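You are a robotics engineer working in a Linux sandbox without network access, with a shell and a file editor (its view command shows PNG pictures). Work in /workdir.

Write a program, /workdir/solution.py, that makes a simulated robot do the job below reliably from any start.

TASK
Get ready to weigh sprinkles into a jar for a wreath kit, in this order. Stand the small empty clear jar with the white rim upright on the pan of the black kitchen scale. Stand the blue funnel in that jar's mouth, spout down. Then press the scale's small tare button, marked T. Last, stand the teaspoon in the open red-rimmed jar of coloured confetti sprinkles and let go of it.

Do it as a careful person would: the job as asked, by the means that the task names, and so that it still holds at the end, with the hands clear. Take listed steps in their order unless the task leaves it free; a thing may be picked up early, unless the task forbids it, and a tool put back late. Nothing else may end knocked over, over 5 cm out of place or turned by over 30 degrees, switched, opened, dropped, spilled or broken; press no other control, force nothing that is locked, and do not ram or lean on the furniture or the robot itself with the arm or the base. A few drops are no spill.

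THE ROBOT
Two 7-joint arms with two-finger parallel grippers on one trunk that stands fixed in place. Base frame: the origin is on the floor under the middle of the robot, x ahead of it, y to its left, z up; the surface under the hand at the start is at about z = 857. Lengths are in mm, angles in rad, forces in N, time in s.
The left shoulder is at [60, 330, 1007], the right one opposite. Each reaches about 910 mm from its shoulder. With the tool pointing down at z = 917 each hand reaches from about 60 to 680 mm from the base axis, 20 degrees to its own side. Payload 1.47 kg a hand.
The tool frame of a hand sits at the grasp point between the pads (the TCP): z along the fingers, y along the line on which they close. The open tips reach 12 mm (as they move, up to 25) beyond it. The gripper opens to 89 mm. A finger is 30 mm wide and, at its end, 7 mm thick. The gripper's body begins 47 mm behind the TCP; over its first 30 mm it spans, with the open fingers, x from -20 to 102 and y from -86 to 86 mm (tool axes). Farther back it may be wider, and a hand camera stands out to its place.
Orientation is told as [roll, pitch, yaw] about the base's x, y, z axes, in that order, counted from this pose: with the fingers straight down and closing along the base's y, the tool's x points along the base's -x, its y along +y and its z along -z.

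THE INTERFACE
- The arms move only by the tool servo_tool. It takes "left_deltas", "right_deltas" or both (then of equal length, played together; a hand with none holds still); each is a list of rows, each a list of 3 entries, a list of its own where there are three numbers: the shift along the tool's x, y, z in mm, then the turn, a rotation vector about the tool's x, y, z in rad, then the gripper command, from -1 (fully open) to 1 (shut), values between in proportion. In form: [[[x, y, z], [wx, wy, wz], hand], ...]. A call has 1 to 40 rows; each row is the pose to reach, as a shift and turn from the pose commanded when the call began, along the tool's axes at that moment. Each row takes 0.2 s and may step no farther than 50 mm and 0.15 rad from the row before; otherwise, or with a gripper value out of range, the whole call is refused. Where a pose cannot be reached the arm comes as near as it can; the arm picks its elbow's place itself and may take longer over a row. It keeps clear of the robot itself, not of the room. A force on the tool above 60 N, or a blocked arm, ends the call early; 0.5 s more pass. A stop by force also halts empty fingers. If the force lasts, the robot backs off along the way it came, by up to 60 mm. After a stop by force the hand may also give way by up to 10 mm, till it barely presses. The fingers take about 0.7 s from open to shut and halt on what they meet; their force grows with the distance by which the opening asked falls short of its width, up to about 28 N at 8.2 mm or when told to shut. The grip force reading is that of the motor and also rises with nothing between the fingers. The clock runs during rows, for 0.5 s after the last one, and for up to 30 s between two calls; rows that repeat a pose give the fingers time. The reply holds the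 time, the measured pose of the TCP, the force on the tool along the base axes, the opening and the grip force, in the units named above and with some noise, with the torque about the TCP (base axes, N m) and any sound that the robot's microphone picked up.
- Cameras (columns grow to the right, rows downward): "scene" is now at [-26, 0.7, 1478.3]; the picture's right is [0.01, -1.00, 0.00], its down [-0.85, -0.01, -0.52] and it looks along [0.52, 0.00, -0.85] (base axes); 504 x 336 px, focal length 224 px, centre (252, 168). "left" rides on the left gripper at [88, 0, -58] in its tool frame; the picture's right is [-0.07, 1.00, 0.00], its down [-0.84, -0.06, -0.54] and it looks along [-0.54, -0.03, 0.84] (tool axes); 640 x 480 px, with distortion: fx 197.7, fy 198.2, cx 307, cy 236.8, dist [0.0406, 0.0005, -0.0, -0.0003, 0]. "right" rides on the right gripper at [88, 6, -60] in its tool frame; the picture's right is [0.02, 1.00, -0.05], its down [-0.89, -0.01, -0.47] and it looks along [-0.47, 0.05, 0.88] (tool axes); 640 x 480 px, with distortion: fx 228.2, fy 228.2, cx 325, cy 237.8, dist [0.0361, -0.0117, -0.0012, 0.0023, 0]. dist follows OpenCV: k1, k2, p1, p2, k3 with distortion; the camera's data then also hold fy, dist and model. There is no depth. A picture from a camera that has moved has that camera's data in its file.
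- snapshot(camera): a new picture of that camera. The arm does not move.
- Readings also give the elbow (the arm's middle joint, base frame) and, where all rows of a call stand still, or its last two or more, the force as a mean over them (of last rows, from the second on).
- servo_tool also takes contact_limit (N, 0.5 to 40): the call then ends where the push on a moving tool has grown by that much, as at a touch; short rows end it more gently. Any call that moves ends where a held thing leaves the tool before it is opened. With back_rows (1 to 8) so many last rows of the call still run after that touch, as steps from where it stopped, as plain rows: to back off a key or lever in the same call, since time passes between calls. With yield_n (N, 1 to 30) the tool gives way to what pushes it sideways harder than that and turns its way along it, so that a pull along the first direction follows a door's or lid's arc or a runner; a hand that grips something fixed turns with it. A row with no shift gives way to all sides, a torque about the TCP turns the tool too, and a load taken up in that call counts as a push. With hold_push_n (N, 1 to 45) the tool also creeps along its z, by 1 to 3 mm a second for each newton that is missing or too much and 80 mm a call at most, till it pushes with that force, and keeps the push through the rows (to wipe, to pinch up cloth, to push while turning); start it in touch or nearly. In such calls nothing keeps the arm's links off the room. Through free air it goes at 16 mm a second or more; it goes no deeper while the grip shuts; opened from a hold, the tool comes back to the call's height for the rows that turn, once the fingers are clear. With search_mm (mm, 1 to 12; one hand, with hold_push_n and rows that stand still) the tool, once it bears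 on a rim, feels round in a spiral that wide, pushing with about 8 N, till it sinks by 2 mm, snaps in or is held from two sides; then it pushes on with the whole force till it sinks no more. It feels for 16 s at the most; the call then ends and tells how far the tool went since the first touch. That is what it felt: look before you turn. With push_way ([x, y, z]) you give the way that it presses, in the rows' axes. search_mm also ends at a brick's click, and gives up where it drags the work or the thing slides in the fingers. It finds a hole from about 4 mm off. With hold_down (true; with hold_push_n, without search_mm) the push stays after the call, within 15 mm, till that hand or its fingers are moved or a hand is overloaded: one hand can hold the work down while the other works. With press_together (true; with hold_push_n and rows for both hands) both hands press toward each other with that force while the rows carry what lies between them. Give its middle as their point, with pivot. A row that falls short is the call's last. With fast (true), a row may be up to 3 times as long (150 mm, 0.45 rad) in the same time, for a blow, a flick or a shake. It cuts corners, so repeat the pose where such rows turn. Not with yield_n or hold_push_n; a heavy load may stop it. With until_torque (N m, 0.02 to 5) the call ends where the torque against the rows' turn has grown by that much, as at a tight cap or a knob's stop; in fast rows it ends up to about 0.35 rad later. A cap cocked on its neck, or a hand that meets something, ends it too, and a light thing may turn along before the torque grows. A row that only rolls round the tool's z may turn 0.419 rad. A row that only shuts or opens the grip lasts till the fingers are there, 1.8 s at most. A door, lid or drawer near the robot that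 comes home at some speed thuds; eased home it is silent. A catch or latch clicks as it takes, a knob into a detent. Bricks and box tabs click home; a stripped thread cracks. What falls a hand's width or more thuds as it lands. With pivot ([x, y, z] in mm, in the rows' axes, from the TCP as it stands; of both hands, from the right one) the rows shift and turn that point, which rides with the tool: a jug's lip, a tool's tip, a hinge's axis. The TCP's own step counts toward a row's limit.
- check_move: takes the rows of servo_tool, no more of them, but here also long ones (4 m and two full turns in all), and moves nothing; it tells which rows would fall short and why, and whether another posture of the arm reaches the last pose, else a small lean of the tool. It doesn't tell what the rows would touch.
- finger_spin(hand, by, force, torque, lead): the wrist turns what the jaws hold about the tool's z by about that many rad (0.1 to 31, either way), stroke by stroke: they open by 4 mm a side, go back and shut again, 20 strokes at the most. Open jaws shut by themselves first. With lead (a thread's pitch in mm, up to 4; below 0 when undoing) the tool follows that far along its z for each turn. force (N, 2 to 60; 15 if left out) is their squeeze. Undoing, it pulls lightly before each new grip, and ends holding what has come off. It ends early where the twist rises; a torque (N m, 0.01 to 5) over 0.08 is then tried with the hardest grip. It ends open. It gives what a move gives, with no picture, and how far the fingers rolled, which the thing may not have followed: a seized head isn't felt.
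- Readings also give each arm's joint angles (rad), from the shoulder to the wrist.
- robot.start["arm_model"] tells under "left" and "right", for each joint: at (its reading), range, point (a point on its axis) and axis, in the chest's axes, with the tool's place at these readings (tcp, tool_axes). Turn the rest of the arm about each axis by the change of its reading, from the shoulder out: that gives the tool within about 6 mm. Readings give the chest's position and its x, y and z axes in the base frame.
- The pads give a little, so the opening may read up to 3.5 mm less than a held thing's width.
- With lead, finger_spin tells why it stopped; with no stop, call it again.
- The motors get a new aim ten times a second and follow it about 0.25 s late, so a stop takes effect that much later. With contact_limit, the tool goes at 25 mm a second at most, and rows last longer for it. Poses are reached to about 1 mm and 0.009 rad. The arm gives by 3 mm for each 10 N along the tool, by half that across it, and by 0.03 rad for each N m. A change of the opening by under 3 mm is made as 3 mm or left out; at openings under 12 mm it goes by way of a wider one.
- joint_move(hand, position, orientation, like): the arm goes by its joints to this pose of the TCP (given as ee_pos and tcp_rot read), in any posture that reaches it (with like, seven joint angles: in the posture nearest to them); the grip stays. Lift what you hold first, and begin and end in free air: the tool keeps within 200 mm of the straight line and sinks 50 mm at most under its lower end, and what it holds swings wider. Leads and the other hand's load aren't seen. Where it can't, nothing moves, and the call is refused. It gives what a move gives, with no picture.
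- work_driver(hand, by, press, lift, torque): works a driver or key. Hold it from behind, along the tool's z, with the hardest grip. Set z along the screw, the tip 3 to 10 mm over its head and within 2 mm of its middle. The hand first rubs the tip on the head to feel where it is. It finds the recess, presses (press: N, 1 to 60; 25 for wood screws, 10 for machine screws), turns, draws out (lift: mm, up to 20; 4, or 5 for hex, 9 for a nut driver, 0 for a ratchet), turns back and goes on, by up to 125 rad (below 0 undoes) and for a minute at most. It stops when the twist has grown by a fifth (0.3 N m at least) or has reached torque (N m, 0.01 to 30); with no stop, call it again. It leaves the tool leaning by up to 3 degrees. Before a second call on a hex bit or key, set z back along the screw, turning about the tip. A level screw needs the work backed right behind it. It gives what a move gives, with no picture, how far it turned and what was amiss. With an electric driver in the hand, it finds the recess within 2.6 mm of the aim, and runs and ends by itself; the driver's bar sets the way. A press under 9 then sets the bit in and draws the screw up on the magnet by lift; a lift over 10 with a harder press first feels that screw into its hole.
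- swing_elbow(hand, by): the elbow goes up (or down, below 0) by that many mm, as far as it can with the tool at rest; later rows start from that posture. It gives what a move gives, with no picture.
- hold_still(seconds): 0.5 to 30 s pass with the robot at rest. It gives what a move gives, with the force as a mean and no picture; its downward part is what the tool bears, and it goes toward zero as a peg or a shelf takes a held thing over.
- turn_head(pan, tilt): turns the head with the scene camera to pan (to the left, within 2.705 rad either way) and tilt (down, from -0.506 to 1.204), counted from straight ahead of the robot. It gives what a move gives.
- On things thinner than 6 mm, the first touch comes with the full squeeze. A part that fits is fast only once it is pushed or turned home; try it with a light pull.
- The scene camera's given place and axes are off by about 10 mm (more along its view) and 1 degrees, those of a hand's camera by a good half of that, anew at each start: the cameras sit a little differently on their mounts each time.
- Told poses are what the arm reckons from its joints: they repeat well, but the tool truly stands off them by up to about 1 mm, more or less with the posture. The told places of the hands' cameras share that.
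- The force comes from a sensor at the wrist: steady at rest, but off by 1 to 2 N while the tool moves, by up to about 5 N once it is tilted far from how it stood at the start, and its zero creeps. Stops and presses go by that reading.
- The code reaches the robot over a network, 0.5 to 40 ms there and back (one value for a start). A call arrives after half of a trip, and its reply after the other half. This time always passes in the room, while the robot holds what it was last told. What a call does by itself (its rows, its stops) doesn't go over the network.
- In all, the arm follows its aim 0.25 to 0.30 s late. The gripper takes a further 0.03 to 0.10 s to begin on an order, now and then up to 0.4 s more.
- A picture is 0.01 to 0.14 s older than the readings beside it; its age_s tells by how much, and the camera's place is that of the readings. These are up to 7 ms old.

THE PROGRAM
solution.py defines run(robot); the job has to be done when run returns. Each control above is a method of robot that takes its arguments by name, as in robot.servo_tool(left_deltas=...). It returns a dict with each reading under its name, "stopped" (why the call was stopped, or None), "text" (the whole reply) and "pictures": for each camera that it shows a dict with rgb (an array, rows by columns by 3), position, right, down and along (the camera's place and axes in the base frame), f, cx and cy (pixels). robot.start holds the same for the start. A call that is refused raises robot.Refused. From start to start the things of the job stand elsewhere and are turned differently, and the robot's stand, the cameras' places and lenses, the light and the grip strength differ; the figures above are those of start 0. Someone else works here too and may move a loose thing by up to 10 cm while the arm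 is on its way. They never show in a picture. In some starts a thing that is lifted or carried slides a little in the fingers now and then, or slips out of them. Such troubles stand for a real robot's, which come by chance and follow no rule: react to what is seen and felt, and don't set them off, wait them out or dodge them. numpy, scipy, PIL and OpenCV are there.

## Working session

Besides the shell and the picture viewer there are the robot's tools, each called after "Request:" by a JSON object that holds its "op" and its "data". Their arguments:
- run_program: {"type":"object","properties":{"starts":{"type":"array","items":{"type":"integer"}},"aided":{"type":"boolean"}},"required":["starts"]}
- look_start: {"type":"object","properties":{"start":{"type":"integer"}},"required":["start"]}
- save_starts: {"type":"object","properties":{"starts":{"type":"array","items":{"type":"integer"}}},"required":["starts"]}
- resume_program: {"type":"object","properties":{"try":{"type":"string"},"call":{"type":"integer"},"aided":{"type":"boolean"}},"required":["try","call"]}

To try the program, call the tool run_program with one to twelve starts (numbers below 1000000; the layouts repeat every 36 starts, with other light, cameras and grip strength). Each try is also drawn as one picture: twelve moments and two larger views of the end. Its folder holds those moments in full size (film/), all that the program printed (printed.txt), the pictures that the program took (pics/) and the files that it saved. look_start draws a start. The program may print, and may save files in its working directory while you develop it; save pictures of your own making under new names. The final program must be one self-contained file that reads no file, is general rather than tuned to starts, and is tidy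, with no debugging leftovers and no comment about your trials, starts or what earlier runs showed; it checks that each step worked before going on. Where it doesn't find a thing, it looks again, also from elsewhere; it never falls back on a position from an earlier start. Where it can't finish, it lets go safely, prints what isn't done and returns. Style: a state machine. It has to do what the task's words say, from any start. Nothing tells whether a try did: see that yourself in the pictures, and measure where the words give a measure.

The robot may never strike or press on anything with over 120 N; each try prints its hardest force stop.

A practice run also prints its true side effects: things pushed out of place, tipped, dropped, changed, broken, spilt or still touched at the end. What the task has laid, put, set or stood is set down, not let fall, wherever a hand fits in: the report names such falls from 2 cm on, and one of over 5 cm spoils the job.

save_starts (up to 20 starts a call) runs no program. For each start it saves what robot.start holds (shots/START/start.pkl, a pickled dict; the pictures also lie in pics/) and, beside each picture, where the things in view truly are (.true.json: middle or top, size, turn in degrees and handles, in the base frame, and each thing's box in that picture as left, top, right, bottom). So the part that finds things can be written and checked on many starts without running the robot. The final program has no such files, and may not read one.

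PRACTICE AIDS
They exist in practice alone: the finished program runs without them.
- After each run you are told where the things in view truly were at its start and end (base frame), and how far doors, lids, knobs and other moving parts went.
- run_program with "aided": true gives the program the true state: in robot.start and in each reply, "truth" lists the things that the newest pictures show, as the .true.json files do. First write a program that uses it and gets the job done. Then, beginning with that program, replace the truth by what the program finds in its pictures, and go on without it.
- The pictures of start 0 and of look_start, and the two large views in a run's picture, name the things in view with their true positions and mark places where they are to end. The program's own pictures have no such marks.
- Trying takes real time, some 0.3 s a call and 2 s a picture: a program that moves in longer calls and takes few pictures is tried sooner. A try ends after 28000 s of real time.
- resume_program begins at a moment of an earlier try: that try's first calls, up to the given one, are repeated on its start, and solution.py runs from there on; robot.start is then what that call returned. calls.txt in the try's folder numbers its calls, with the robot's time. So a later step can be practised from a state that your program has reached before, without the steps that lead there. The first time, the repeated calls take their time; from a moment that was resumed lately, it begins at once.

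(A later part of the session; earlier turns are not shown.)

```bash
cd /workdir; mkdir -p dev; cat > dev/ld.py <<'E'
import pickle,json,glob,os
import numpy as np
def load(s):
    d=pickle.load(open(f'/workdir/shots/{s}/start.pkl','rb'))
    T={}
    for f in glob.glob(f'/workdir/shots/{s}/pics/*.true.json'):
        for t in json.load(open(f))['things']:
            t=dict(t); t.pop('box',None); T[t['name']]=t
    return d,T
E
python3 -c "
import sys; sys.path.insert(0,'dev')
from ld import *
for s in range(20):
    d,T=load(s)
    print('==',s,d['left_ee_pos'],d['left_tcp_rot'],d['right_ee_pos'],d['right_tcp_rot'],d['head pan, tilt'],d['chest position'])
    for n,t in sorted(T.items()):
        print('   ',n,{k:v for k,v in t.items() if k not in('name','moves','axis','now','shut_open')})
"
python3 -c "
from PIL import Image
for cam,w,h in (('scene',504,336),):
  for k in range(0,20,12):
    im=Image.new('RGB',(w*3,h*4))
    for i,s in enumerate(range(k,min(k+12,20))):
        im.paste(Image.open(f'shots/{s}/pics/000_{cam}.png'),((i%3)*w,(i//3)*h))
    im.save(f'pics/m_{cam}_{k}.png')
"
```

```text
== 0 [439.8, 222.3, 1169.9] [0.002, -0.002, -0.003] [303.7, -101.7, 1195.5] [0.0, 0.0, 0.0] [0.009, 1.025] [0.0, -0.1, 1007.0]
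    confetti sprinkles jar {'centre': [253.0, 432.0, 886.0], 'size': [52.0, 52.0, 60.0], 'yaw': 138.0, 'tilt': 0, 'foot_top_z': [856.0, 916.0]}
    cutting mat {'centre': [755.0, 261.0, 857.0], 'size': [930.0, 626.0, 2.0], 'yaw': -83.0, 'tilt': 0, 'foot_top_z': [856.0, 858.0]}
    empty kit jar {'centre': [646.0, 112.0, 888.0], 'size': [52.0, 52.0, 60.0], 'yaw': 66.0, 'tilt': 0, 'foot_top_z': [858.0, 918.0]}
    funnel {'centre': [314.0, -339.0, 919.0], 'size': [135.0, 115.0, 125.0], 'yaw': 170.0, 'tilt': 0, 'foot_top_z': [856.0, 981.0]}
    kitchen scale {'centre': [586.0, -93.0, 867.0], 'size': [170.0, 220.0, 18.0], 'yaw': 109.0, 'tilt': 0, 'foot_top_z': [858.0, 876.0]}
    kitchen scale pan {'top': [569.0, -99.0, 876.0], 'size': [146.0, 140.0], 'yaw': 109.0}
    kitchen scale tare button {'centre': [650.0, -14.0, 878.0], 'handles': [[650.0, -14.0, 879.0]]}
    teaspoon {'centre': [394.0, 26.0, 864.0], 'size': [140.0, 29.0, 14.0], 'yaw': -4.0, 'tilt': 0, 'foot_top_z': [856.0, 871.0], 'handles': [[375.0, 27.0, 863.0]]}
== 1 [357.6, 159.8, 1232.1] [0.0, 0.0, 0.0] [338.1, -197.0, 1215.7] [0.0, 0.0, 0.0] [-0.236, 0.93] [-0.0, 0.1, 1007.0]
    confetti sprinkles jar {'centre': [407.0, 182.0, 893.0], 'size': [52.0, 52.0, 60.0], 'yaw': -82.0, 'tilt': 0, 'foot_top_z': [863.0, 923.0]}
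    empty kit jar {'centre': [702.0, 231.0, 895.0], 'size': [52.0, 52.0, 60.0], 'yaw': 94.0, 'tilt': 0, 'foot_top_z': [865.0, 925.0]}
    funnel {'centre': [359.0, -476.0, 926.0], 'size': [135.0, 115.0, 125.0], 'yaw': -105.0, 'tilt': 0, 'foot_top_z': [863.0, 988.0]}
    kitchen scale {'centre': [552.0, -206.0, 874.0], 'size': [170.0, 220.0, 18.0], 'yaw': 87.0, 'tilt': 0, 'foot_top_z': [865.0, 883.0]}
    kitchen scale pan {'top': [534.0, -205.0, 883.0], 'size': [146.0, 140.0], 'yaw': 87.0}
    kitchen scale tare button {'centre': [641.0, -156.0, 884.0], 'handles': [[641.0, -156.0, 886.0]]}
    teaspoon {'centre': [279.0, -62.0, 870.0], 'size': [140.0, 29.0, 14.0], 'yaw': -71.0, 'tilt': 0, 'foot_top_z': [863.0, 878.0], 'handles': [[273.0, -44.0, 870.0]]}
== 2 [361.0, 151.2, 1195.7] [0.0, 0.0, 0.0] [354.7, -165.8, 1180.0] [0.0, 0.0, 0.002] [-0.337, 0.873] [-0.1, -0.1, 1007.1]
    confetti sprinkles jar {'centre': [434.0, 228.0, 892.0], 'size': [52.0, 52.0, 60.0], 'yaw': -51.0, 'tilt': 0, 'foot_top_z': [862.0, 922.0]}
    empty kit jar {'centre': [648.0, 120.0, 894.0], 'size': [52.0, 52.0, 60.0], 'yaw': -90.0, 'tilt': 0, 'foot_top_z': [864.0, 924.0]}
    funnel {'centre': [408.0, -381.0, 925.0], 'size': [135.0, 115.0, 125.0], 'yaw': 84.0, 'tilt': 0, 'foot_top_z': [862.0, 987.0]}
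    kitchen scale {'centre': [581.0, -225.0, 873.0], 'size': [170.0, 220.0, 18.0], 'yaw': -105.0, 'tilt': 0, 'foot_top_z': [864.0, 882.0]}
    kitchen scale pan {'top': [598.0, -230.0, 882.0], 'size': [146.0, 140.0], 'yaw': -105.0}
    kitchen scale tare button {'centre': [483.0, -257.0, 883.0], 'handles': [[483.0, -257.0, 885.0]]}
    teaspoon {'centre': [341.0, 34.0, 869.0], 'size': [140.0, 29.0, 14.0], 'yaw': -62.0, 'tilt': 0, 'foot_top_z': [862.0, 876.0], 'handles': [[331.0, 51.0, 869.0]]}
== 3 [316.6, 230.3, 1203.8] [0.0, 0.0, 0.0] [375.0, -112.7, 1166.8] [0.0, 0.0, 0.0] [0.086, 0.836] [-0.1, 0.1, 1007.0]
    confetti sprinkles jar {'centre': [282.0, 280.0, 891.0], 'size': [52.0, 52.0, 60.0], 'yaw': 84.0, 'tilt': 0, 'foot_top_z': [861.0, 921.0]}
    empty kit jar {'centre': [645.0, 249.0, 893.0], 'size': [52.0, 52.0, 60.0], 'yaw': 20.0, 'tilt': 0, 'foot_top_z': [863.0, 923.0]}
    funnel {'centre': [378.0, -165.0, 923.0], 'size': [135.0, 115.0, 125.0], 'yaw': -109.0, 'tilt': 0, 'foot_top_z': [861.0, 986.0]}
    kitchen scale {'centre': [591.0, -112.0, 872.0], 'size': [170.0, 220.0, 18.0], 'yaw': 33.0, 'tilt': 0, 'foot_top_z': [863.0, 881.0]}
    kitchen scale pan {'top': [581.0, -96.0, 881.0], 'size': [146.0, 140.0], 'yaw': 33.0}
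    kitchen scale tare button {'centre': [684.0, -154.0, 882.0], 'handles': [[684.0, -154.0, 883.0]]}
    teaspoon {'centre': [363.0, 230.0, 868.0], 'size': [140.0, 29.0, 14.0], 'yaw': 76.0, 'tilt': 0, 'foot_top_z': [861.0, 875.0], 'handles': [[358.0, 211.0, 867.0]]}
== 4 [352.7, 169.3, 1169.7] [-0.002, 0.0, -0.002] [377.7, -103.9, 1153.1] [0.0, 0.0, -0.002] [0.051, 0.846] [-0.0, 0.3, 1007.1]
    confetti sprinkles jar {'centre': [308.0, 411.0, 884.0], 'size': [52.0, 52.0, 60.0], 'yaw': -144.0, 'tilt': 0, 'foot_top_z': [854.0, 914.0]}
    empty kit jar {'centre': [493.0, 116.0, 886.0], 'size': [52.0, 52.0, 60.0], 'yaw': 156.0, 'tilt': 0, 'foot_top_z': [856.0, 916.0]}
    funnel {'centre': [342.0, -263.0, 917.0], 'size': [135.0, 115.0, 125.0], 'yaw': 109.0, 'tilt': 0, 'foot_top_z': [854.0, 979.0]}
    kitchen scale {'centre': [554.0, -59.0, 865.0], 'size': [170.0, 220.0, 18.0], 'yaw': -7.0, 'tilt': 0, 'foot_top_z': [856.0, 874.0]}
    kitchen scale pan {'top': [556.0, -41.0, 874.0], 'size': [146.0, 140.0], 'yaw': -7.0}
    kitchen scale tare button {'centre': [597.0, -152.0, 875.0], 'handles': [[597.0, -152.0, 877.0]]}
    red hat mesh square {'centre': [634.0, -319.0, 881.0], 'corners': [[774.0, -357.0, 890.0], [753.0, -233.0, 887.0], [494.0, -276.0, 887.0], [515.0, -399.0, 890.0]], 'top_z': 935.0, 'own_corners': [[498.0, -296.0, 917.0], [511.0, -376.0, 932.0], [771.0, -338.0, 935.0], [756.0, -252.0, 918.0]], 'lies_open': 0.54}
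    teaspoon {'centre': [244.0, 217.0, 861.0], 'size': [140.0, 29.0, 14.0], 'yaw': 95.0, 'tilt': 0, 'foot_top_z': [854.0, 868.0], 'handles': [[246.0, 198.0, 861.0]]}
== 5 [376.6, 107.9, 1212.8] [0.0, 0.0, 0.0] [352.5, -171.0, 1185.4] [-0.002, 0.0, 0.002] [-0.326, 0.948] [-0.1, -0.2, 1007.0]
    confetti sprinkles jar {'centre': [277.0, 138.0, 896.0], 'size': [52.0, 52.0, 60.0], 'yaw': -74.0, 'tilt': 0, 'foot_top_z': [866.0, 926.0]}
    empty kit jar {'centre': [545.0, 239.0, 898.0], 'size': [52.0, 52.0, 60.0], 'yaw': 125.0, 'tilt': 0, 'foot_top_z': [868.0, 928.0]}
    funnel {'centre': [242.0, -399.0, 928.0], 'size': [135.0, 115.0, 125.0], 'yaw': 175.0, 'tilt': 0, 'foot_top_z': [866.0, 991.0]}
    kitchen scale {'centre': [533.0, -209.0, 877.0], 'size': [170.0, 220.0, 18.0], 'yaw': 12.0, 'tilt': 0, 'foot_top_z': [868.0, 886.0]}
    kitchen scale pan {'top': [529.0, -192.0, 886.0], 'size': [146.0, 140.0], 'yaw': 12.0}
    kitchen scale tare button {'centre': [605.0, -282.0, 887.0], 'handles': [[605.0, -282.0, 888.0]]}
    teaspoon {'centre': [236.0, 18.0, 873.0], 'size': [140.0, 29.0, 14.0], 'yaw': 72.0, 'tilt': 0, 'foot_top_z': [866.0, 880.0], 'handles': [[230.0, -1.0, 872.0]]}
== 6 [372.8, 119.7, 1174.4] [0.0, 0.0, 0.0] [348.8, -179.3, 1142.2] [0.002, 0.0, 0.0] [-0.105, 0.836] [-0.0, -0.2, 1007.2]
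    confetti sprinkles jar {'centre': [312.0, 209.0, 889.0], 'size': [52.0, 52.0, 60.0], 'yaw': 90.0, 'tilt': 0, 'foot_top_z': [859.0, 919.0]}
    empty kit jar {'centre': [626.0, 211.0, 891.0], 'size': [52.0, 52.0, 60.0], 'yaw': 100.0, 'tilt': 0, 'foot_top_z': [861.0, 921.0]}
    funnel {'centre': [307.0, -225.0, 922.0], 'size': [135.0, 115.0, 125.0], 'yaw': -54.0, 'tilt': 0, 'foot_top_z': [859.0, 984.0]}
    kitchen scale {'centre': [572.0, -183.0, 870.0], 'size': [170.0, 220.0, 18.0], 'yaw': -95.0, 'tilt': 0, 'foot_top_z': [861.0, 879.0]}
    kitchen scale pan {'top': [590.0, -184.0, 879.0], 'size': [146.0, 140.0], 'yaw': -95.0}
    kitchen scale tare button {'centre': [481.0, -231.0, 880.0], 'handles': [[481.0, -231.0, 882.0]]}
    teaspoon {'centre': [300.0, -64.0, 866.0], 'size': [140.0, 29.0, 14.0], 'yaw': 166.0, 'tilt': 0, 'foot_top_z': [859.0, 873.0], 'handles': [[319.0, -68.0, 866.0]]}
== 7 [361.8, 150.2, 1211.3] [0.0, 0.0, 0.0] [369.5, -130.9, 1209.5] [0.0, -0.001, -0.002] [-0.19, 0.878] [-0.0, 0.0, 1007.0]
    confetti sprinkles jar {'centre': [263.0, 53.0, 878.0], 'size': [52.0, 52.0, 60.0], 'yaw': 155.0, 'tilt': 0, 'foot_top_z': [848.0, 908.0]}
    empty kit jar {'centre': [607.0, 334.0, 880.0], 'size': [52.0, 52.0, 60.0], 'yaw': -68.0, 'tilt': 0, 'foot_top_z': [850.0, 910.0]}
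    funnel {'centre': [321.0, -375.0, 911.0], 'size': [135.0, 115.0, 125.0], 'yaw': -91.0, 'tilt': 0, 'foot_top_z': [848.0, 973.0]}
    kitchen scale {'centre': [591.0, -123.0, 859.0], 'size': [170.0, 220.0, 18.0], 'yaw': -96.0, 'tilt': 0, 'foot_top_z': [850.0, 868.0]}
    kitchen scale pan {'top': [609.0, -125.0, 868.0], 'size': [146.0, 140.0], 'yaw': -96.0}
    kitchen scale tare button {'centre': [500.0, -170.0, 869.0], 'handles': [[500.0, -170.0, 871.0]]}
    teaspoon {'centre': [315.0, -114.0, 855.0], 'size': [140.0, 29.0, 14.0], 'yaw': -42.0, 'tilt': 0, 'foot_top_z': [848.0, 862.0], 'handles': [[301.0, -101.0, 855.0]]}
== 8 [357.6, 159.8, 1141.0] [0.0, 0.0, 0.0] [369.2, -129.8, 1216.9] [0.0, 0.0, 0.002] [-0.173, 0.998] [0.2, -0.0, 1007.0]
    confetti sprinkles jar {'centre': [352.0, 20.0, 889.0], 'size': [52.0, 52.0, 60.0], 'yaw': -42.0, 'tilt': 0, 'foot_top_z': [859.0, 919.0]}
    empty kit jar {'centre': [667.0, 142.0, 891.0], 'size': [52.0, 52.0, 60.0], 'yaw': -102.0, 'tilt': 0, 'foot_top_z': [861.0, 921.0]}
    funnel {'centre': [268.0, -174.0, 922.0], 'size': [135.0, 115.0, 125.0], 'yaw': 16.0, 'tilt': 0, 'foot_top_z': [859.0, 984.0]}
    kitchen scale {'centre': [553.0, -131.0, 870.0], 'size': [170.0, 220.0, 18.0], 'yaw': 167.0, 'tilt': 0, 'foot_top_z': [861.0, 879.0]}
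    kitchen scale pan {'top': [549.0, -149.0, 879.0], 'size': [146.0, 140.0], 'yaw': 167.0}
    kitchen scale tare button {'centre': [519.0, -35.0, 880.0], 'handles': [[519.0, -35.0, 882.0]]}
    teaspoon {'centre': [402.0, 96.0, 866.0], 'size': [140.0, 29.0, 14.0], 'yaw': 169.0, 'tilt': 0, 'foot_top_z': [859.0, 873.0], 'handles': [[421.0, 92.0, 866.0]]}
== 9 [384.7, 69.8, 1143.7] [0.0, 0.002, 0.002] [351.5, -172.7, 1200.2] [0.0, 0.0, 0.0] [-0.154, 0.887] [-0.0, -0.0, 1006.9]
    confetti sprinkles jar {'centre': [348.0, 212.0, 896.0], 'size': [52.0, 52.0, 60.0], 'yaw': -119.0, 'tilt': 0, 'foot_top_z': [866.0, 926.0]}
    empty kit jar {'centre': [491.0, 85.0, 898.0], 'size': [52.0, 52.0, 60.0], 'yaw': 37.0, 'tilt': 0, 'foot_top_z': [868.0, 928.0]}
    funnel {'centre': [224.0, -272.0, 929.0], 'size': [135.0, 115.0, 125.0], 'yaw': -68.0, 'tilt': 0, 'foot_top_z': [866.0, 991.0]}
    kitchen scale {'centre': [524.0, -213.0, 877.0], 'size': [170.0, 220.0, 18.0], 'yaw': -19.0, 'tilt': 0, 'foot_top_z': [868.0, 886.0]}
    kitchen scale pan {'top': [530.0, -196.0, 886.0], 'size': [146.0, 140.0], 'yaw': -19.0}
    kitchen scale tare button {'centre': [549.0, -312.0, 887.0], 'handles': [[549.0, -312.0, 889.0]]}
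    teaspoon {'centre': [324.0, -20.0, 873.0], 'size': [140.0, 29.0, 14.0], 'yaw': -95.0, 'tilt': 0, 'foot_top_z': [866.0, 881.0], 'handles': [[326.0, 0.0, 873.0]]}
== 10 [371.8, 123.4, 1153.1] [0.0, 0.0, 0.0] [321.4, -224.2, 1231.8] [0.0, 0.0, -0.001] [-0.077, 0.927] [-0.4, -0.1, 1007.0]
    confetti sprinkles jar {'centre': [361.0, 339.0, 884.0], 'size': [52.0, 52.0, 60.0], 'yaw': -68.0, 'tilt': 0, 'foot_top_z': [854.0, 914.0]}
    empty kit jar {'centre': [617.0, 21.0, 886.0], 'size': [52.0, 52.0, 60.0], 'yaw': -38.0, 'tilt': 0, 'foot_top_z': [856.0, 916.0]}
    funnel {'centre': [345.0, -407.0, 916.0], 'size': [135.0, 115.0, 125.0], 'yaw': -62.0, 'tilt': 0, 'foot_top_z': [854.0, 979.0]}
    kitchen scale pan {'top': [599.0, -155.0, 874.0], 'size': [146.0, 140.0], 'yaw': 20.0}
    kitchen scale tare button {'centre': [687.0, -233.0, 875.0], 'handles': [[687.0, -233.0, 876.0]]}
    teaspoon {'centre': [401.0, -9.0, 861.0], 'size': [140.0, 29.0, 14.0], 'yaw': 34.0, 'tilt': 0, 'foot_top_z': [854.0, 868.0], 'handles': [[385.0, -20.0, 860.0]]}
== 11 [317.9, 228.6, 1204.9] [-0.002, 0.0, 0.0] [459.8, -52.4, 1131.5] [0.0, 0.0, 0.0] [0.286, 0.988] [0.2, -0.0, 1006.9]
    confetti sprinkles jar {'centre': [367.0, 412.0, 882.0], 'size': [52.0, 52.0, 60.0], 'yaw': -97.0, 'tilt': 0, 'foot_top_z': [852.0, 912.0]}
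    empty kit jar {'centre': [552.0, 232.0, 884.0], 'size': [52.0, 52.0, 60.0], 'yaw': -12.0, 'tilt': 0, 'foot_top_z': [854.0, 914.0]}
    funnel {'centre': [336.0, -130.0, 914.0], 'size': [135.0, 115.0, 125.0], 'yaw': -59.0, 'tilt': 0, 'foot_top_z': [852.0, 977.0]}
    kitchen scale {'centre': [577.0, -60.0, 863.0], 'size': [170.0, 220.0, 18.0], 'yaw': 174.0, 'tilt': 0, 'foot_top_z': [854.0, 872.0]}
    kitchen scale pan {'top': [575.0, -78.0, 872.0], 'size': [146.0, 140.0], 'yaw': 174.0}
    kitchen scale tare button {'centre': [531.0, 31.0, 873.0], 'handles': [[531.0, 31.0, 874.0]]}
    mesh petal {'centre': [803.0, 16.0, 878.0], 'corners': [[807.0, 109.0, 863.0], [795.0, 109.0, 863.0], [799.0, -93.0, 877.0], [807.0, -93.0, 882.0]], 'top_z': 899.0, 'own_corners': [[798.0, 95.0, 873.0], [799.0, -59.0, 883.0], [809.0, -59.0, 888.0], [805.0, 95.0, 873.0]], 'lies_open': 0.61}
    red hat mesh square {'centre': [642.0, -309.0, 879.0], 'corners': [[781.0, -350.0, 888.0], [762.0, -226.0, 884.0], [503.0, -264.0, 884.0], [522.0, -388.0, 888.0]], 'top_z': 932.0, 'own_corners': [[506.0, -284.0, 915.0], [518.0, -364.0, 930.0], [778.0, -331.0, 932.0], [765.0, -245.0, 916.0]], 'lies_open': 0.54}
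    teaspoon {'centre': [243.0, 152.0, 859.0], 'size': [140.0, 29.0, 14.0], 'yaw': -131.0, 'tilt': 0, 'foot_top_z': [852.0, 866.0], 'handles': [[256.0, 166.0, 858.0]]}
== 12 [345.4, 611.1, 1146.4] [0.0, -0.002, 0.0] [361.9, -149.2, 1230.2] [0.0, 0.0, 0.0] [-0.127, 0.969] [-0.1, 0.1, 1007.1]
    blue tub lid {'centre': [699.0, 773.0, 924.0], 'size': [118.0, 118.0, 10.0], 'yaw': -86.0, 'tilt': 0, 'foot_top_z': [919.0, 929.0]}
    confetti sprinkles jar {'centre': [356.0, 314.0, 896.0], 'size': [52.0, 52.0, 60.0], 'yaw': -28.0, 'tilt': 0, 'foot_top_z': [866.0, 926.0]}
    empty kit jar {'centre': [702.0, 221.0, 898.0], 'size': [52.0, 52.0, 60.0], 'yaw': 87.0, 'tilt': 0, 'foot_top_z': [868.0, 928.0]}
    funnel {'centre': [363.0, -345.0, 928.0], 'size': [135.0, 115.0, 125.0], 'yaw': 91.0, 'tilt': 0, 'foot_top_z': [866.0, 991.0]}
    kitchen scale {'centre': [611.0, -189.0, 877.0], 'size': [170.0, 220.0, 18.0], 'yaw': 154.0, 'tilt': 0, 'foot_top_z': [868.0, 886.0]}
    kitchen scale pan {'top': [603.0, -205.0, 886.0], 'size': [146.0, 140.0], 'yaw': 154.0}
    kitchen scale tare button {'centre': [599.0, -88.0, 887.0], 'handles': [[599.0, -88.0, 888.0]]}
    teaspoon {'centre': [350.0, 13.0, 873.0], 'size': [140.0, 29.0, 14.0], 'yaw': -53.0, 'tilt': 0, 'foot_top_z': [866.0, 880.0], 'handles': [[338.0, 29.0, 872.0]]}
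== 13 [351.8, 170.5, 1201.5] [-0.002, 0.003, -0.002] [365.2, -141.4, 1231.1] [0.0, 0.0, 0.001] [0.08, 0.967] [0.1, -0.0, 1006.9]
    confetti sprinkles jar {'centre': [337.0, 470.0, 891.0], 'size': [52.0, 52.0, 60.0], 'yaw': -10.0, 'tilt': 0, 'foot_top_z': [861.0, 921.0]}
    empty kit jar {'centre': [583.0, 230.0, 893.0], 'size': [52.0, 52.0, 60.0], 'yaw': 48.0, 'tilt': 0, 'foot_top_z': [863.0, 923.0]}
    funnel {'centre': [347.0, -299.0, 924.0], 'size': [135.0, 115.0, 125.0], 'yaw': -158.0, 'tilt': 0, 'foot_top_z': [861.0, 986.0]}
    kitchen scale {'centre': [607.0, -86.0, 872.0], 'size': [170.0, 220.0, 18.0], 'yaw': 0.0, 'tilt': 0, 'foot_top_z': [863.0, 881.0]}
    kitchen scale pan {'top': [607.0, -68.0, 881.0], 'size': [146.0, 140.0], 'yaw': 0.0}
    kitchen scale tare button {'centre': [662.0, -172.0, 882.0], 'handles': [[662.0, -172.0, 884.0]]}
    teaspoon {'centre': [337.0, -44.0, 868.0], 'size': [140.0, 29.0, 14.0], 'yaw': 164.0, 'tilt': 0, 'foot_top_z': [861.0, 875.0], 'handles': [[356.0, -49.0, 868.0]]}
== 14 [355.9, 163.5, 1148.8] [0.0, 0.0, 0.0] [369.2, -129.8, 1218.4] [0.0, 0.0, 0.0] [-0.188, 0.799] [0.1, 0.1, 1007.0]
    confetti sprinkles jar {'centre': [464.0, 247.0, 887.0], 'size': [52.0, 52.0, 60.0], 'yaw': 127.0, 'tilt': 0, 'foot_top_z': [857.0, 917.0]}
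    empty kit jar {'centre': [573.0, 213.0, 889.0], 'size': [52.0, 52.0, 60.0], 'yaw': -76.0, 'tilt': 0, 'foot_top_z': [859.0, 919.0]}
    funnel {'centre': [379.0, -106.0, 919.0], 'size': [135.0, 115.0, 125.0], 'yaw': 160.0, 'tilt': 0, 'foot_top_z': [857.0, 982.0]}
    kitchen scale {'centre': [594.0, -99.0, 868.0], 'size': [170.0, 220.0, 18.0], 'yaw': -101.0, 'tilt': 0, 'foot_top_z': [859.0, 877.0]}
    kitchen scale pan {'top': [612.0, -103.0, 877.0], 'size': [146.0, 140.0], 'yaw': -101.0}
    kitchen scale tare button {'centre': [500.0, -138.0, 878.0], 'handles': [[500.0, -138.0, 879.0]]}
    teaspoon {'centre': [388.0, 68.0, 864.0], 'size': [140.0, 29.0, 14.0], 'yaw': 107.0, 'tilt': 0, 'foot_top_z': [857.0, 871.0], 'handles': [[393.0, 50.0, 863.0]]}
== 15 [366.0, 138.8, 1223.0] [0.0, 0.0, 0.0] [372.8, -119.1, 1204.0] [0.002, 0.0, -0.002] [-0.099, 0.792] [0.0, -0.1, 1006.9]
    confetti sprinkles jar {'centre': [423.0, 347.0, 882.0], 'size': [52.0, 52.0, 60.0], 'yaw': -98.0, 'tilt': 0, 'foot_top_z': [852.0, 912.0]}
    empty kit jar {'centre': [717.0, 54.0, 884.0], 'size': [52.0, 52.0, 60.0], 'yaw': 145.0, 'tilt': 0, 'foot_top_z': [854.0, 914.0]}
    funnel {'centre': [357.0, -268.0, 914.0], 'size': [135.0, 115.0, 125.0], 'yaw': -3.0, 'tilt': 0, 'foot_top_z': [852.0, 977.0]}
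    kitchen scale {'centre': [615.0, -134.0, 863.0], 'size': [170.0, 220.0, 18.0], 'yaw': 90.0, 'tilt': 0, 'foot_top_z': [854.0, 872.0]}
    kitchen scale pan {'top': [597.0, -134.0, 872.0], 'size': [146.0, 140.0], 'yaw': 90.0}
    kitchen scale tare button {'centre': [701.0, -79.0, 873.0], 'handles': [[701.0, -79.0, 874.0]]}
    teaspoon {'centre': [342.0, 56.0, 859.0], 'size': [140.0, 29.0, 14.0], 'yaw': 178.0, 'tilt': 0, 'foot_top_z': [852.0, 866.0], 'handles': [[361.0, 55.0, 859.0]]}
== 16 [373.3, 118.3, 1189.4] [0.0, 0.0, 0.0] [318.0, -228.7, 1224.1] [0.0, 0.0, 0.0] [-0.375, 1.075] [0.0, -0.1, 1007.0]
    confetti sprinkles jar {'centre': [231.0, 117.0, 894.0], 'size': [52.0, 52.0, 60.0], 'yaw': 176.0, 'tilt': 0, 'foot_top_z': [864.0, 924.0]}
    empty kit jar {'centre': [576.0, 3.0, 896.0], 'size': [52.0, 52.0, 60.0], 'yaw': 144.0, 'tilt': 0, 'foot_top_z': [866.0, 926.0]}
    funnel {'centre': [359.0, -323.0, 927.0], 'size': [135.0, 115.0, 125.0], 'yaw': 171.0, 'tilt': 0, 'foot_top_z': [864.0, 989.0]}
    kitchen scale {'centre': [576.0, -150.0, 875.0], 'size': [170.0, 220.0, 18.0], 'yaw': 165.0, 'tilt': 0, 'foot_top_z': [866.0, 884.0]}
    kitchen scale pan {'top': [571.0, -167.0, 884.0], 'size': [146.0, 140.0], 'yaw': 165.0}
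    kitchen scale tare button {'centre': [545.0, -53.0, 886.0], 'handles': [[545.0, -53.0, 887.0]]}
    teaspoon {'centre': [305.0, 16.0, 872.0], 'size': [140.0, 29.0, 14.0], 'yaw': -82.0, 'tilt': 0, 'foot_top_z': [864.0, 879.0], 'handles': [[302.0, 35.0, 871.0]]}
== 17 [354.8, 167.0, 1207.5] [0.0, 0.0, 0.004] [360.7, -152.1, 1198.6] [0.0, 0.0, 0.002] [0.033, 0.895] [-0.0, 0.1, 1007.1]
    confetti sprinkles jar {'centre': [427.0, 348.0, 894.0], 'size': [52.0, 52.0, 60.0], 'yaw': -90.0, 'tilt': 0, 'foot_top_z': [864.0, 924.0]}
    empty kit jar {'centre': [701.0, 10.0, 896.0], 'size': [52.0, 52.0, 60.0], 'yaw': -84.0, 'tilt': 0, 'foot_top_z': [866.0, 926.0]}
    funnel {'centre': [259.0, -194.0, 926.0], 'size': [135.0, 115.0, 125.0], 'yaw': 7.0, 'tilt': 0, 'foot_top_z': [864.0, 989.0]}
    kitchen scale {'centre': [574.0, -144.0, 875.0], 'size': [170.0, 220.0, 18.0], 'yaw': 163.0, 'tilt': 0, 'foot_top_z': [866.0, 884.0]}
    kitchen scale pan {'top': [569.0, -162.0, 884.0], 'size': [146.0, 140.0], 'yaw': 163.0}
    kitchen scale tare button {'centre': [547.0, -46.0, 885.0], 'handles': [[547.0, -46.0, 886.0]]}
    teaspoon {'centre': [260.0, 116.0, 871.0], 'size': [140.0, 29.0, 14.0], 'yaw': 66.0, 'tilt': 0, 'foot_top_z': [864.0, 878.0], 'handles': [[252.0, 98.0, 871.0]]}
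== 18 [350.9, 173.9, 1179.6] [-0.002, -0.002, 0.0] [368.5, -133.4, 1195.5] [0.0, 0.0, 0.0] [-0.126, 0.901] [-0.1, 0.0, 1007.1]
    confetti sprinkles jar {'centre': [324.0, 367.0, 883.0], 'size': [52.0, 52.0, 60.0], 'yaw': 80.0, 'tilt': 0, 'foot_top_z': [853.0, 913.0]}
    empty kit jar {'centre': [689.0, 119.0, 885.0], 'size': [52.0, 52.0, 60.0], 'yaw': 4.0, 'tilt': 0, 'foot_top_z': [855.0, 915.0]}
    funnel {'centre': [403.0, -407.0, 916.0], 'size': [135.0, 115.0, 125.0], 'yaw': -49.0, 'tilt': 0, 'foot_top_z': [853.0, 978.0]}
    kitchen scale {'centre': [623.0, -127.0, 864.0], 'size': [170.0, 220.0, 18.0], 'yaw': 4.0, 'tilt': 0, 'foot_top_z': [855.0, 873.0]}
    kitchen scale pan {'top': [621.0, -109.0, 873.0], 'size': [146.0, 140.0], 'yaw': 4.0}
    kitchen scale tare button {'centre': [683.0, -209.0, 874.0], 'handles': [[683.0, -209.0, 876.0]]}
    teaspoon {'centre': [325.0, 131.0, 860.0], 'size': [140.0, 29.0, 14.0], 'yaw': -32.0, 'tilt': 0, 'foot_top_z': [853.0, 868.0], 'handles': [[309.0, 141.0, 860.0]]}
== 19 [326.9, 629.2, 1150.1] [0.002, 0.0, 0.0] [379.9, -94.1, 1168.1] [0.0, 0.0, 0.0] [0.082, 0.887] [0.1, 0.0, 1007.0]
    blue tub lid {'centre': [581.0, 832.0, 909.0], 'size': [118.0, 118.0, 10.0], 'yaw': -77.0, 'tilt': 0, 'foot_top_z': [904.0, 913.0]}
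    confetti sprinkles jar {'centre': [383.0, 189.0, 880.0], 'size': [52.0, 52.0, 60.0], 'yaw': -104.0, 'tilt': 0, 'foot_top_z': [850.0, 910.0]}
    empty kit jar {'centre': [601.0, 306.0, 882.0], 'size': [52.0, 52.0, 60.0], 'yaw': -27.0, 'tilt': 0, 'foot_top_z': [852.0, 912.0]}
    funnel {'centre': [369.0, -223.0, 913.0], 'size': [135.0, 115.0, 125.0], 'yaw': 106.0, 'tilt': 0, 'foot_top_z': [850.0, 975.0]}
    kitchen scale {'centre': [649.0, -136.0, 861.0], 'size': [170.0, 220.0, 18.0], 'yaw': -110.0, 'tilt': 0, 'foot_top_z': [852.0, 870.0]}
    kitchen scale pan {'top': [666.0, -142.0, 870.0], 'size': [146.0, 140.0], 'yaw': -110.0}
    kitchen scale tare button {'centre': [550.0, -158.0, 871.0], 'handles': [[550.0, -158.0, 873.0]]}
    left mouse button {'centre': [650.0, 567.0, 876.0]}
    right mouse button {'centre': [645.0, 595.0, 876.0]}
    scroll wheel {'centre': [642.0, 580.0, 873.0], 'pivot': [642.0, 580.0, 873.0]}
    snowflake sprinkles tub {'centre': [581.0, 832.0, 880.0], 'size': [110.0, 110.0, 59.0], 'yaw': -77.0, 'tilt': 0, 'foot_top_z': [850.0, 910.0]}
    teaspoon {'centre': [320.0, 52.0, 857.0], 'size': [140.0, 29.0, 14.0], 'yaw': -4.0, 'tilt': 0, 'foot_top_z': [850.0, 865.0], 'handles': [[301.0, 53.0, 857.0]]}
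```

View /workdir/pics/m_scene_0.png

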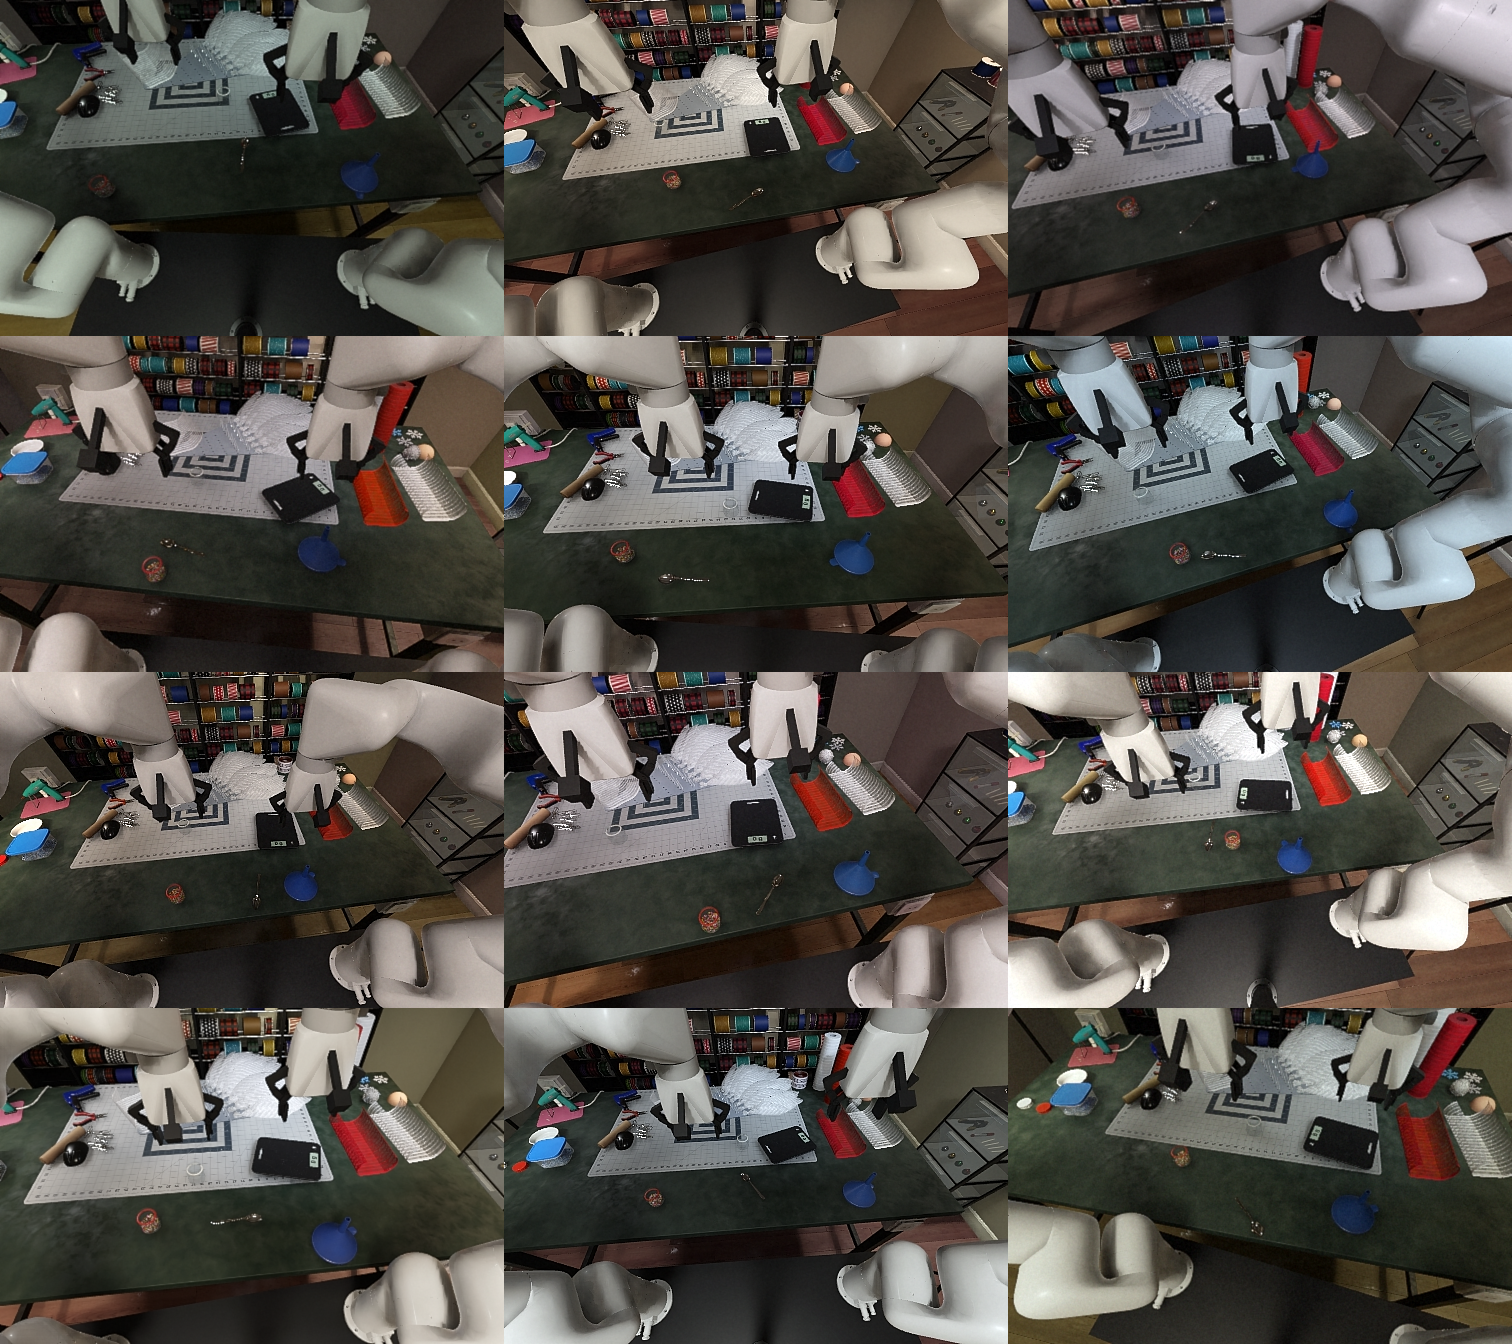

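```bash
cd /workdir; cat > dev/crops.py <<'E'
import json,sys
from PIL import Image
name=sys.argv[1]; out=sys.argv[2]
tiles=[]
for s in range(20):
    for cam in('left','right'):
        for t in json.load(open(f'shots/{s}/pics/000_{cam}.true.json'))['things']:
            if t['name']==name and 'box' in t:
                b=t['box']
                if b[0]<0 or b[1]<0 or b[2]>640 or b[3]>480: continue
                cx,cy=(b[0]+b[2])/2,(b[1]+b[3])/2; r=max(b[2]-b[0],b[3]-b[1])*0.62
                tiles.append((r,Image.open(f'shots/{s}/pics/000_{cam}.png').crop((int(cx-r),int(cy-r),int(cx+r),int(cy+r))).resize((300,300),Image.BICUBIC)))
tiles.sort(key=lambda t:-t[0]); tiles=tiles[:int(sys.argv[3]) if len(sys.argv)>3 else 10]
im=Image.new('RGB',(1500,300*((len(tiles)+4)//5)))
for i,(r,t) in enumerate(tiles): im.paste(t,((i%5)*300,(i//5)*300))
im.save(out)
E
python3 dev/crops.py funnel pics/a.png 10; python3 dev/crops.py "kitchen scale" pics/b.png 5; python3 dev/crops.py "empty kit jar" pics/c.png 5;python3 dev/crops.py "teaspoon" pics/d.png 5;python3 dev/crops.py "confetti sprinkles jar" pics/e.png 5
python3 -c "
from PIL import Image
ims=[Image.open(f'pics/{c}.png') for c in 'abcde']
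im=Image.new('RGB',(1500,sum(i.height for i in ims)));y=0
for i in ims: im.paste(i,(0,y)); y+=i.height
im.save('pics/all.png')"
```

```text
(no output)
```

View /workdir/pics/all.png

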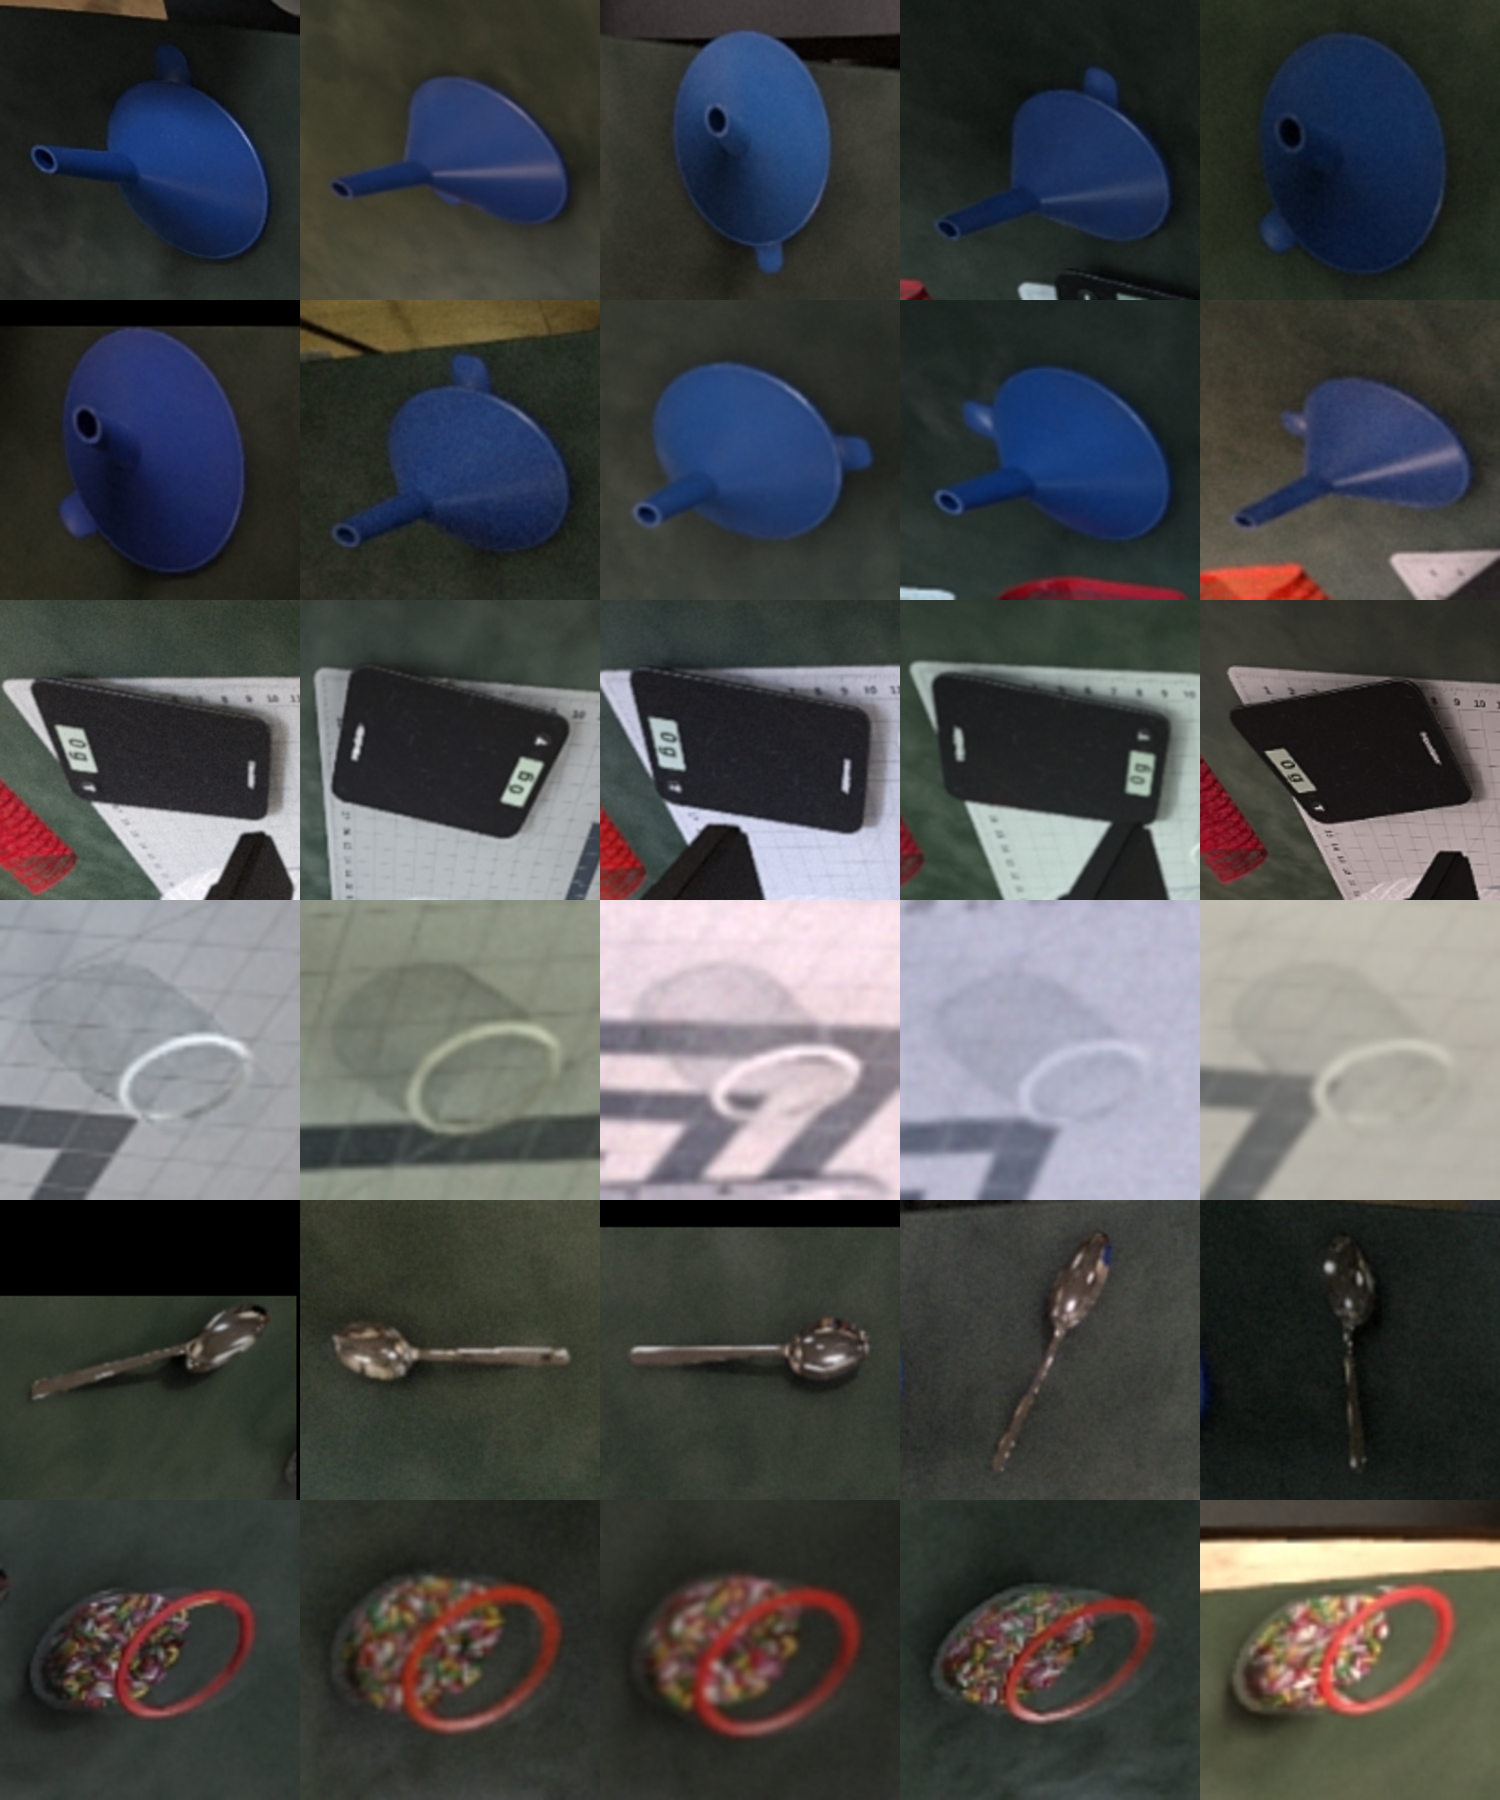

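```bash
cd /workdir; cat > solution.py <<'E'
import numpy as np, pickle, os, sys, time
from scipy.spatial.transform import Rotation as Rot
R0=np.diag([-1.,1,-1])
def Rof(rpy): return Rot.from_euler('xyz',rpy).as_matrix()@R0
def run(robot):
    print(os.getcwd(), os.path.exists('/workdir/dev'), sys.version, os.cpu_count())
    print([a for a in dir(robot) if not a.startswith('_')])
    st={'r':robot.start}
    print(robot.start['truth'])
    T={t['name']:t for t in (robot.start['truth'] if isinstance(robot.start['truth'],list) else robot.start['truth']['things'])}
    log=[]
    def pose(h): return np.array(st['r'][h+'_ee_pos']),Rof(st['r'][h+'_tcp_rot'])
    def rows(h,p,R,g):
        p0,Rr=pose(h); d=Rr.T@(np.array(p)-p0); w=Rot.from_matrix(Rr.T@R).as_rotvec()
        n=int(max(np.linalg.norm(d)/35,np.linalg.norm(w)/0.13))+1
        return [[list(d*(i+1)/n),list(w*(i+1)/n),g] for i in range(n)]
    def go(h,p,R,g=-1):
        t=time.time()
        st['r']=robot.servo_tool(**{h+'_deltas':rows(h,p,R,g)})
        print('go',h,np.round(p),st['r'][h+'_ee_pos'],st['r']['stopped'],list(st['r']['pictures']),round(time.time()-t,2))
    def snap(c):
        r=robot.snapshot(camera=c); log.append(r); return r
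    j=np.array(T['empty kit jar']['centre']); f=np.array(T['funnel']['centre']); s=np.array(T['kitchen scale']['centre']); sp=np.array(T['teaspoon']['centre']); cj=np.array(T['confetti sprinkles jar']['centre'])
    r=robot.check_move(left_deltas=rows('left',j+[0,0,120],R0,-1)); print({k:v for k,v in r.items() if k!='pictures'})
    r=robot.check_move(left_deltas=rows('left',j+[300,0,120],R0,-1)); print({k:v for k,v in r.items() if k not in('pictures','truth')})
    go('left',j+[0,0,100],R0); print({k:v for k,v in st['r'].items() if k not in('pictures','truth')})
    r=snap('left'); print({k:v for k,v in r.items() if k not in('pictures','truth')})
    go('left',j+[0,0,100],R0,1); snap('left'); snap('right')
    go('left',cj+[40,0,110],R0); snap('left')
    go('right',s+[0,30,150],R0); snap('right')
    go('right',sp+[40,0,80],R0); snap('right')
    go('right',sp+[40,0,200],R0)
    go('right',f+[0,130,140],R0)
    go('right',f+[60,170,30],R0); snap('right')
    go('right',f+[60,170,200],R0)
    r=robot.joint_move(hand='right',position=[350,-200,1150],orientation=[0,-0.8,0]); print({k:v for k,v in r.items() if k not in('pictures','truth')})
    snap('scene')
    pickle.dump(log,open('log.pkl','wb'))
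E
```

```text
(no output)
```

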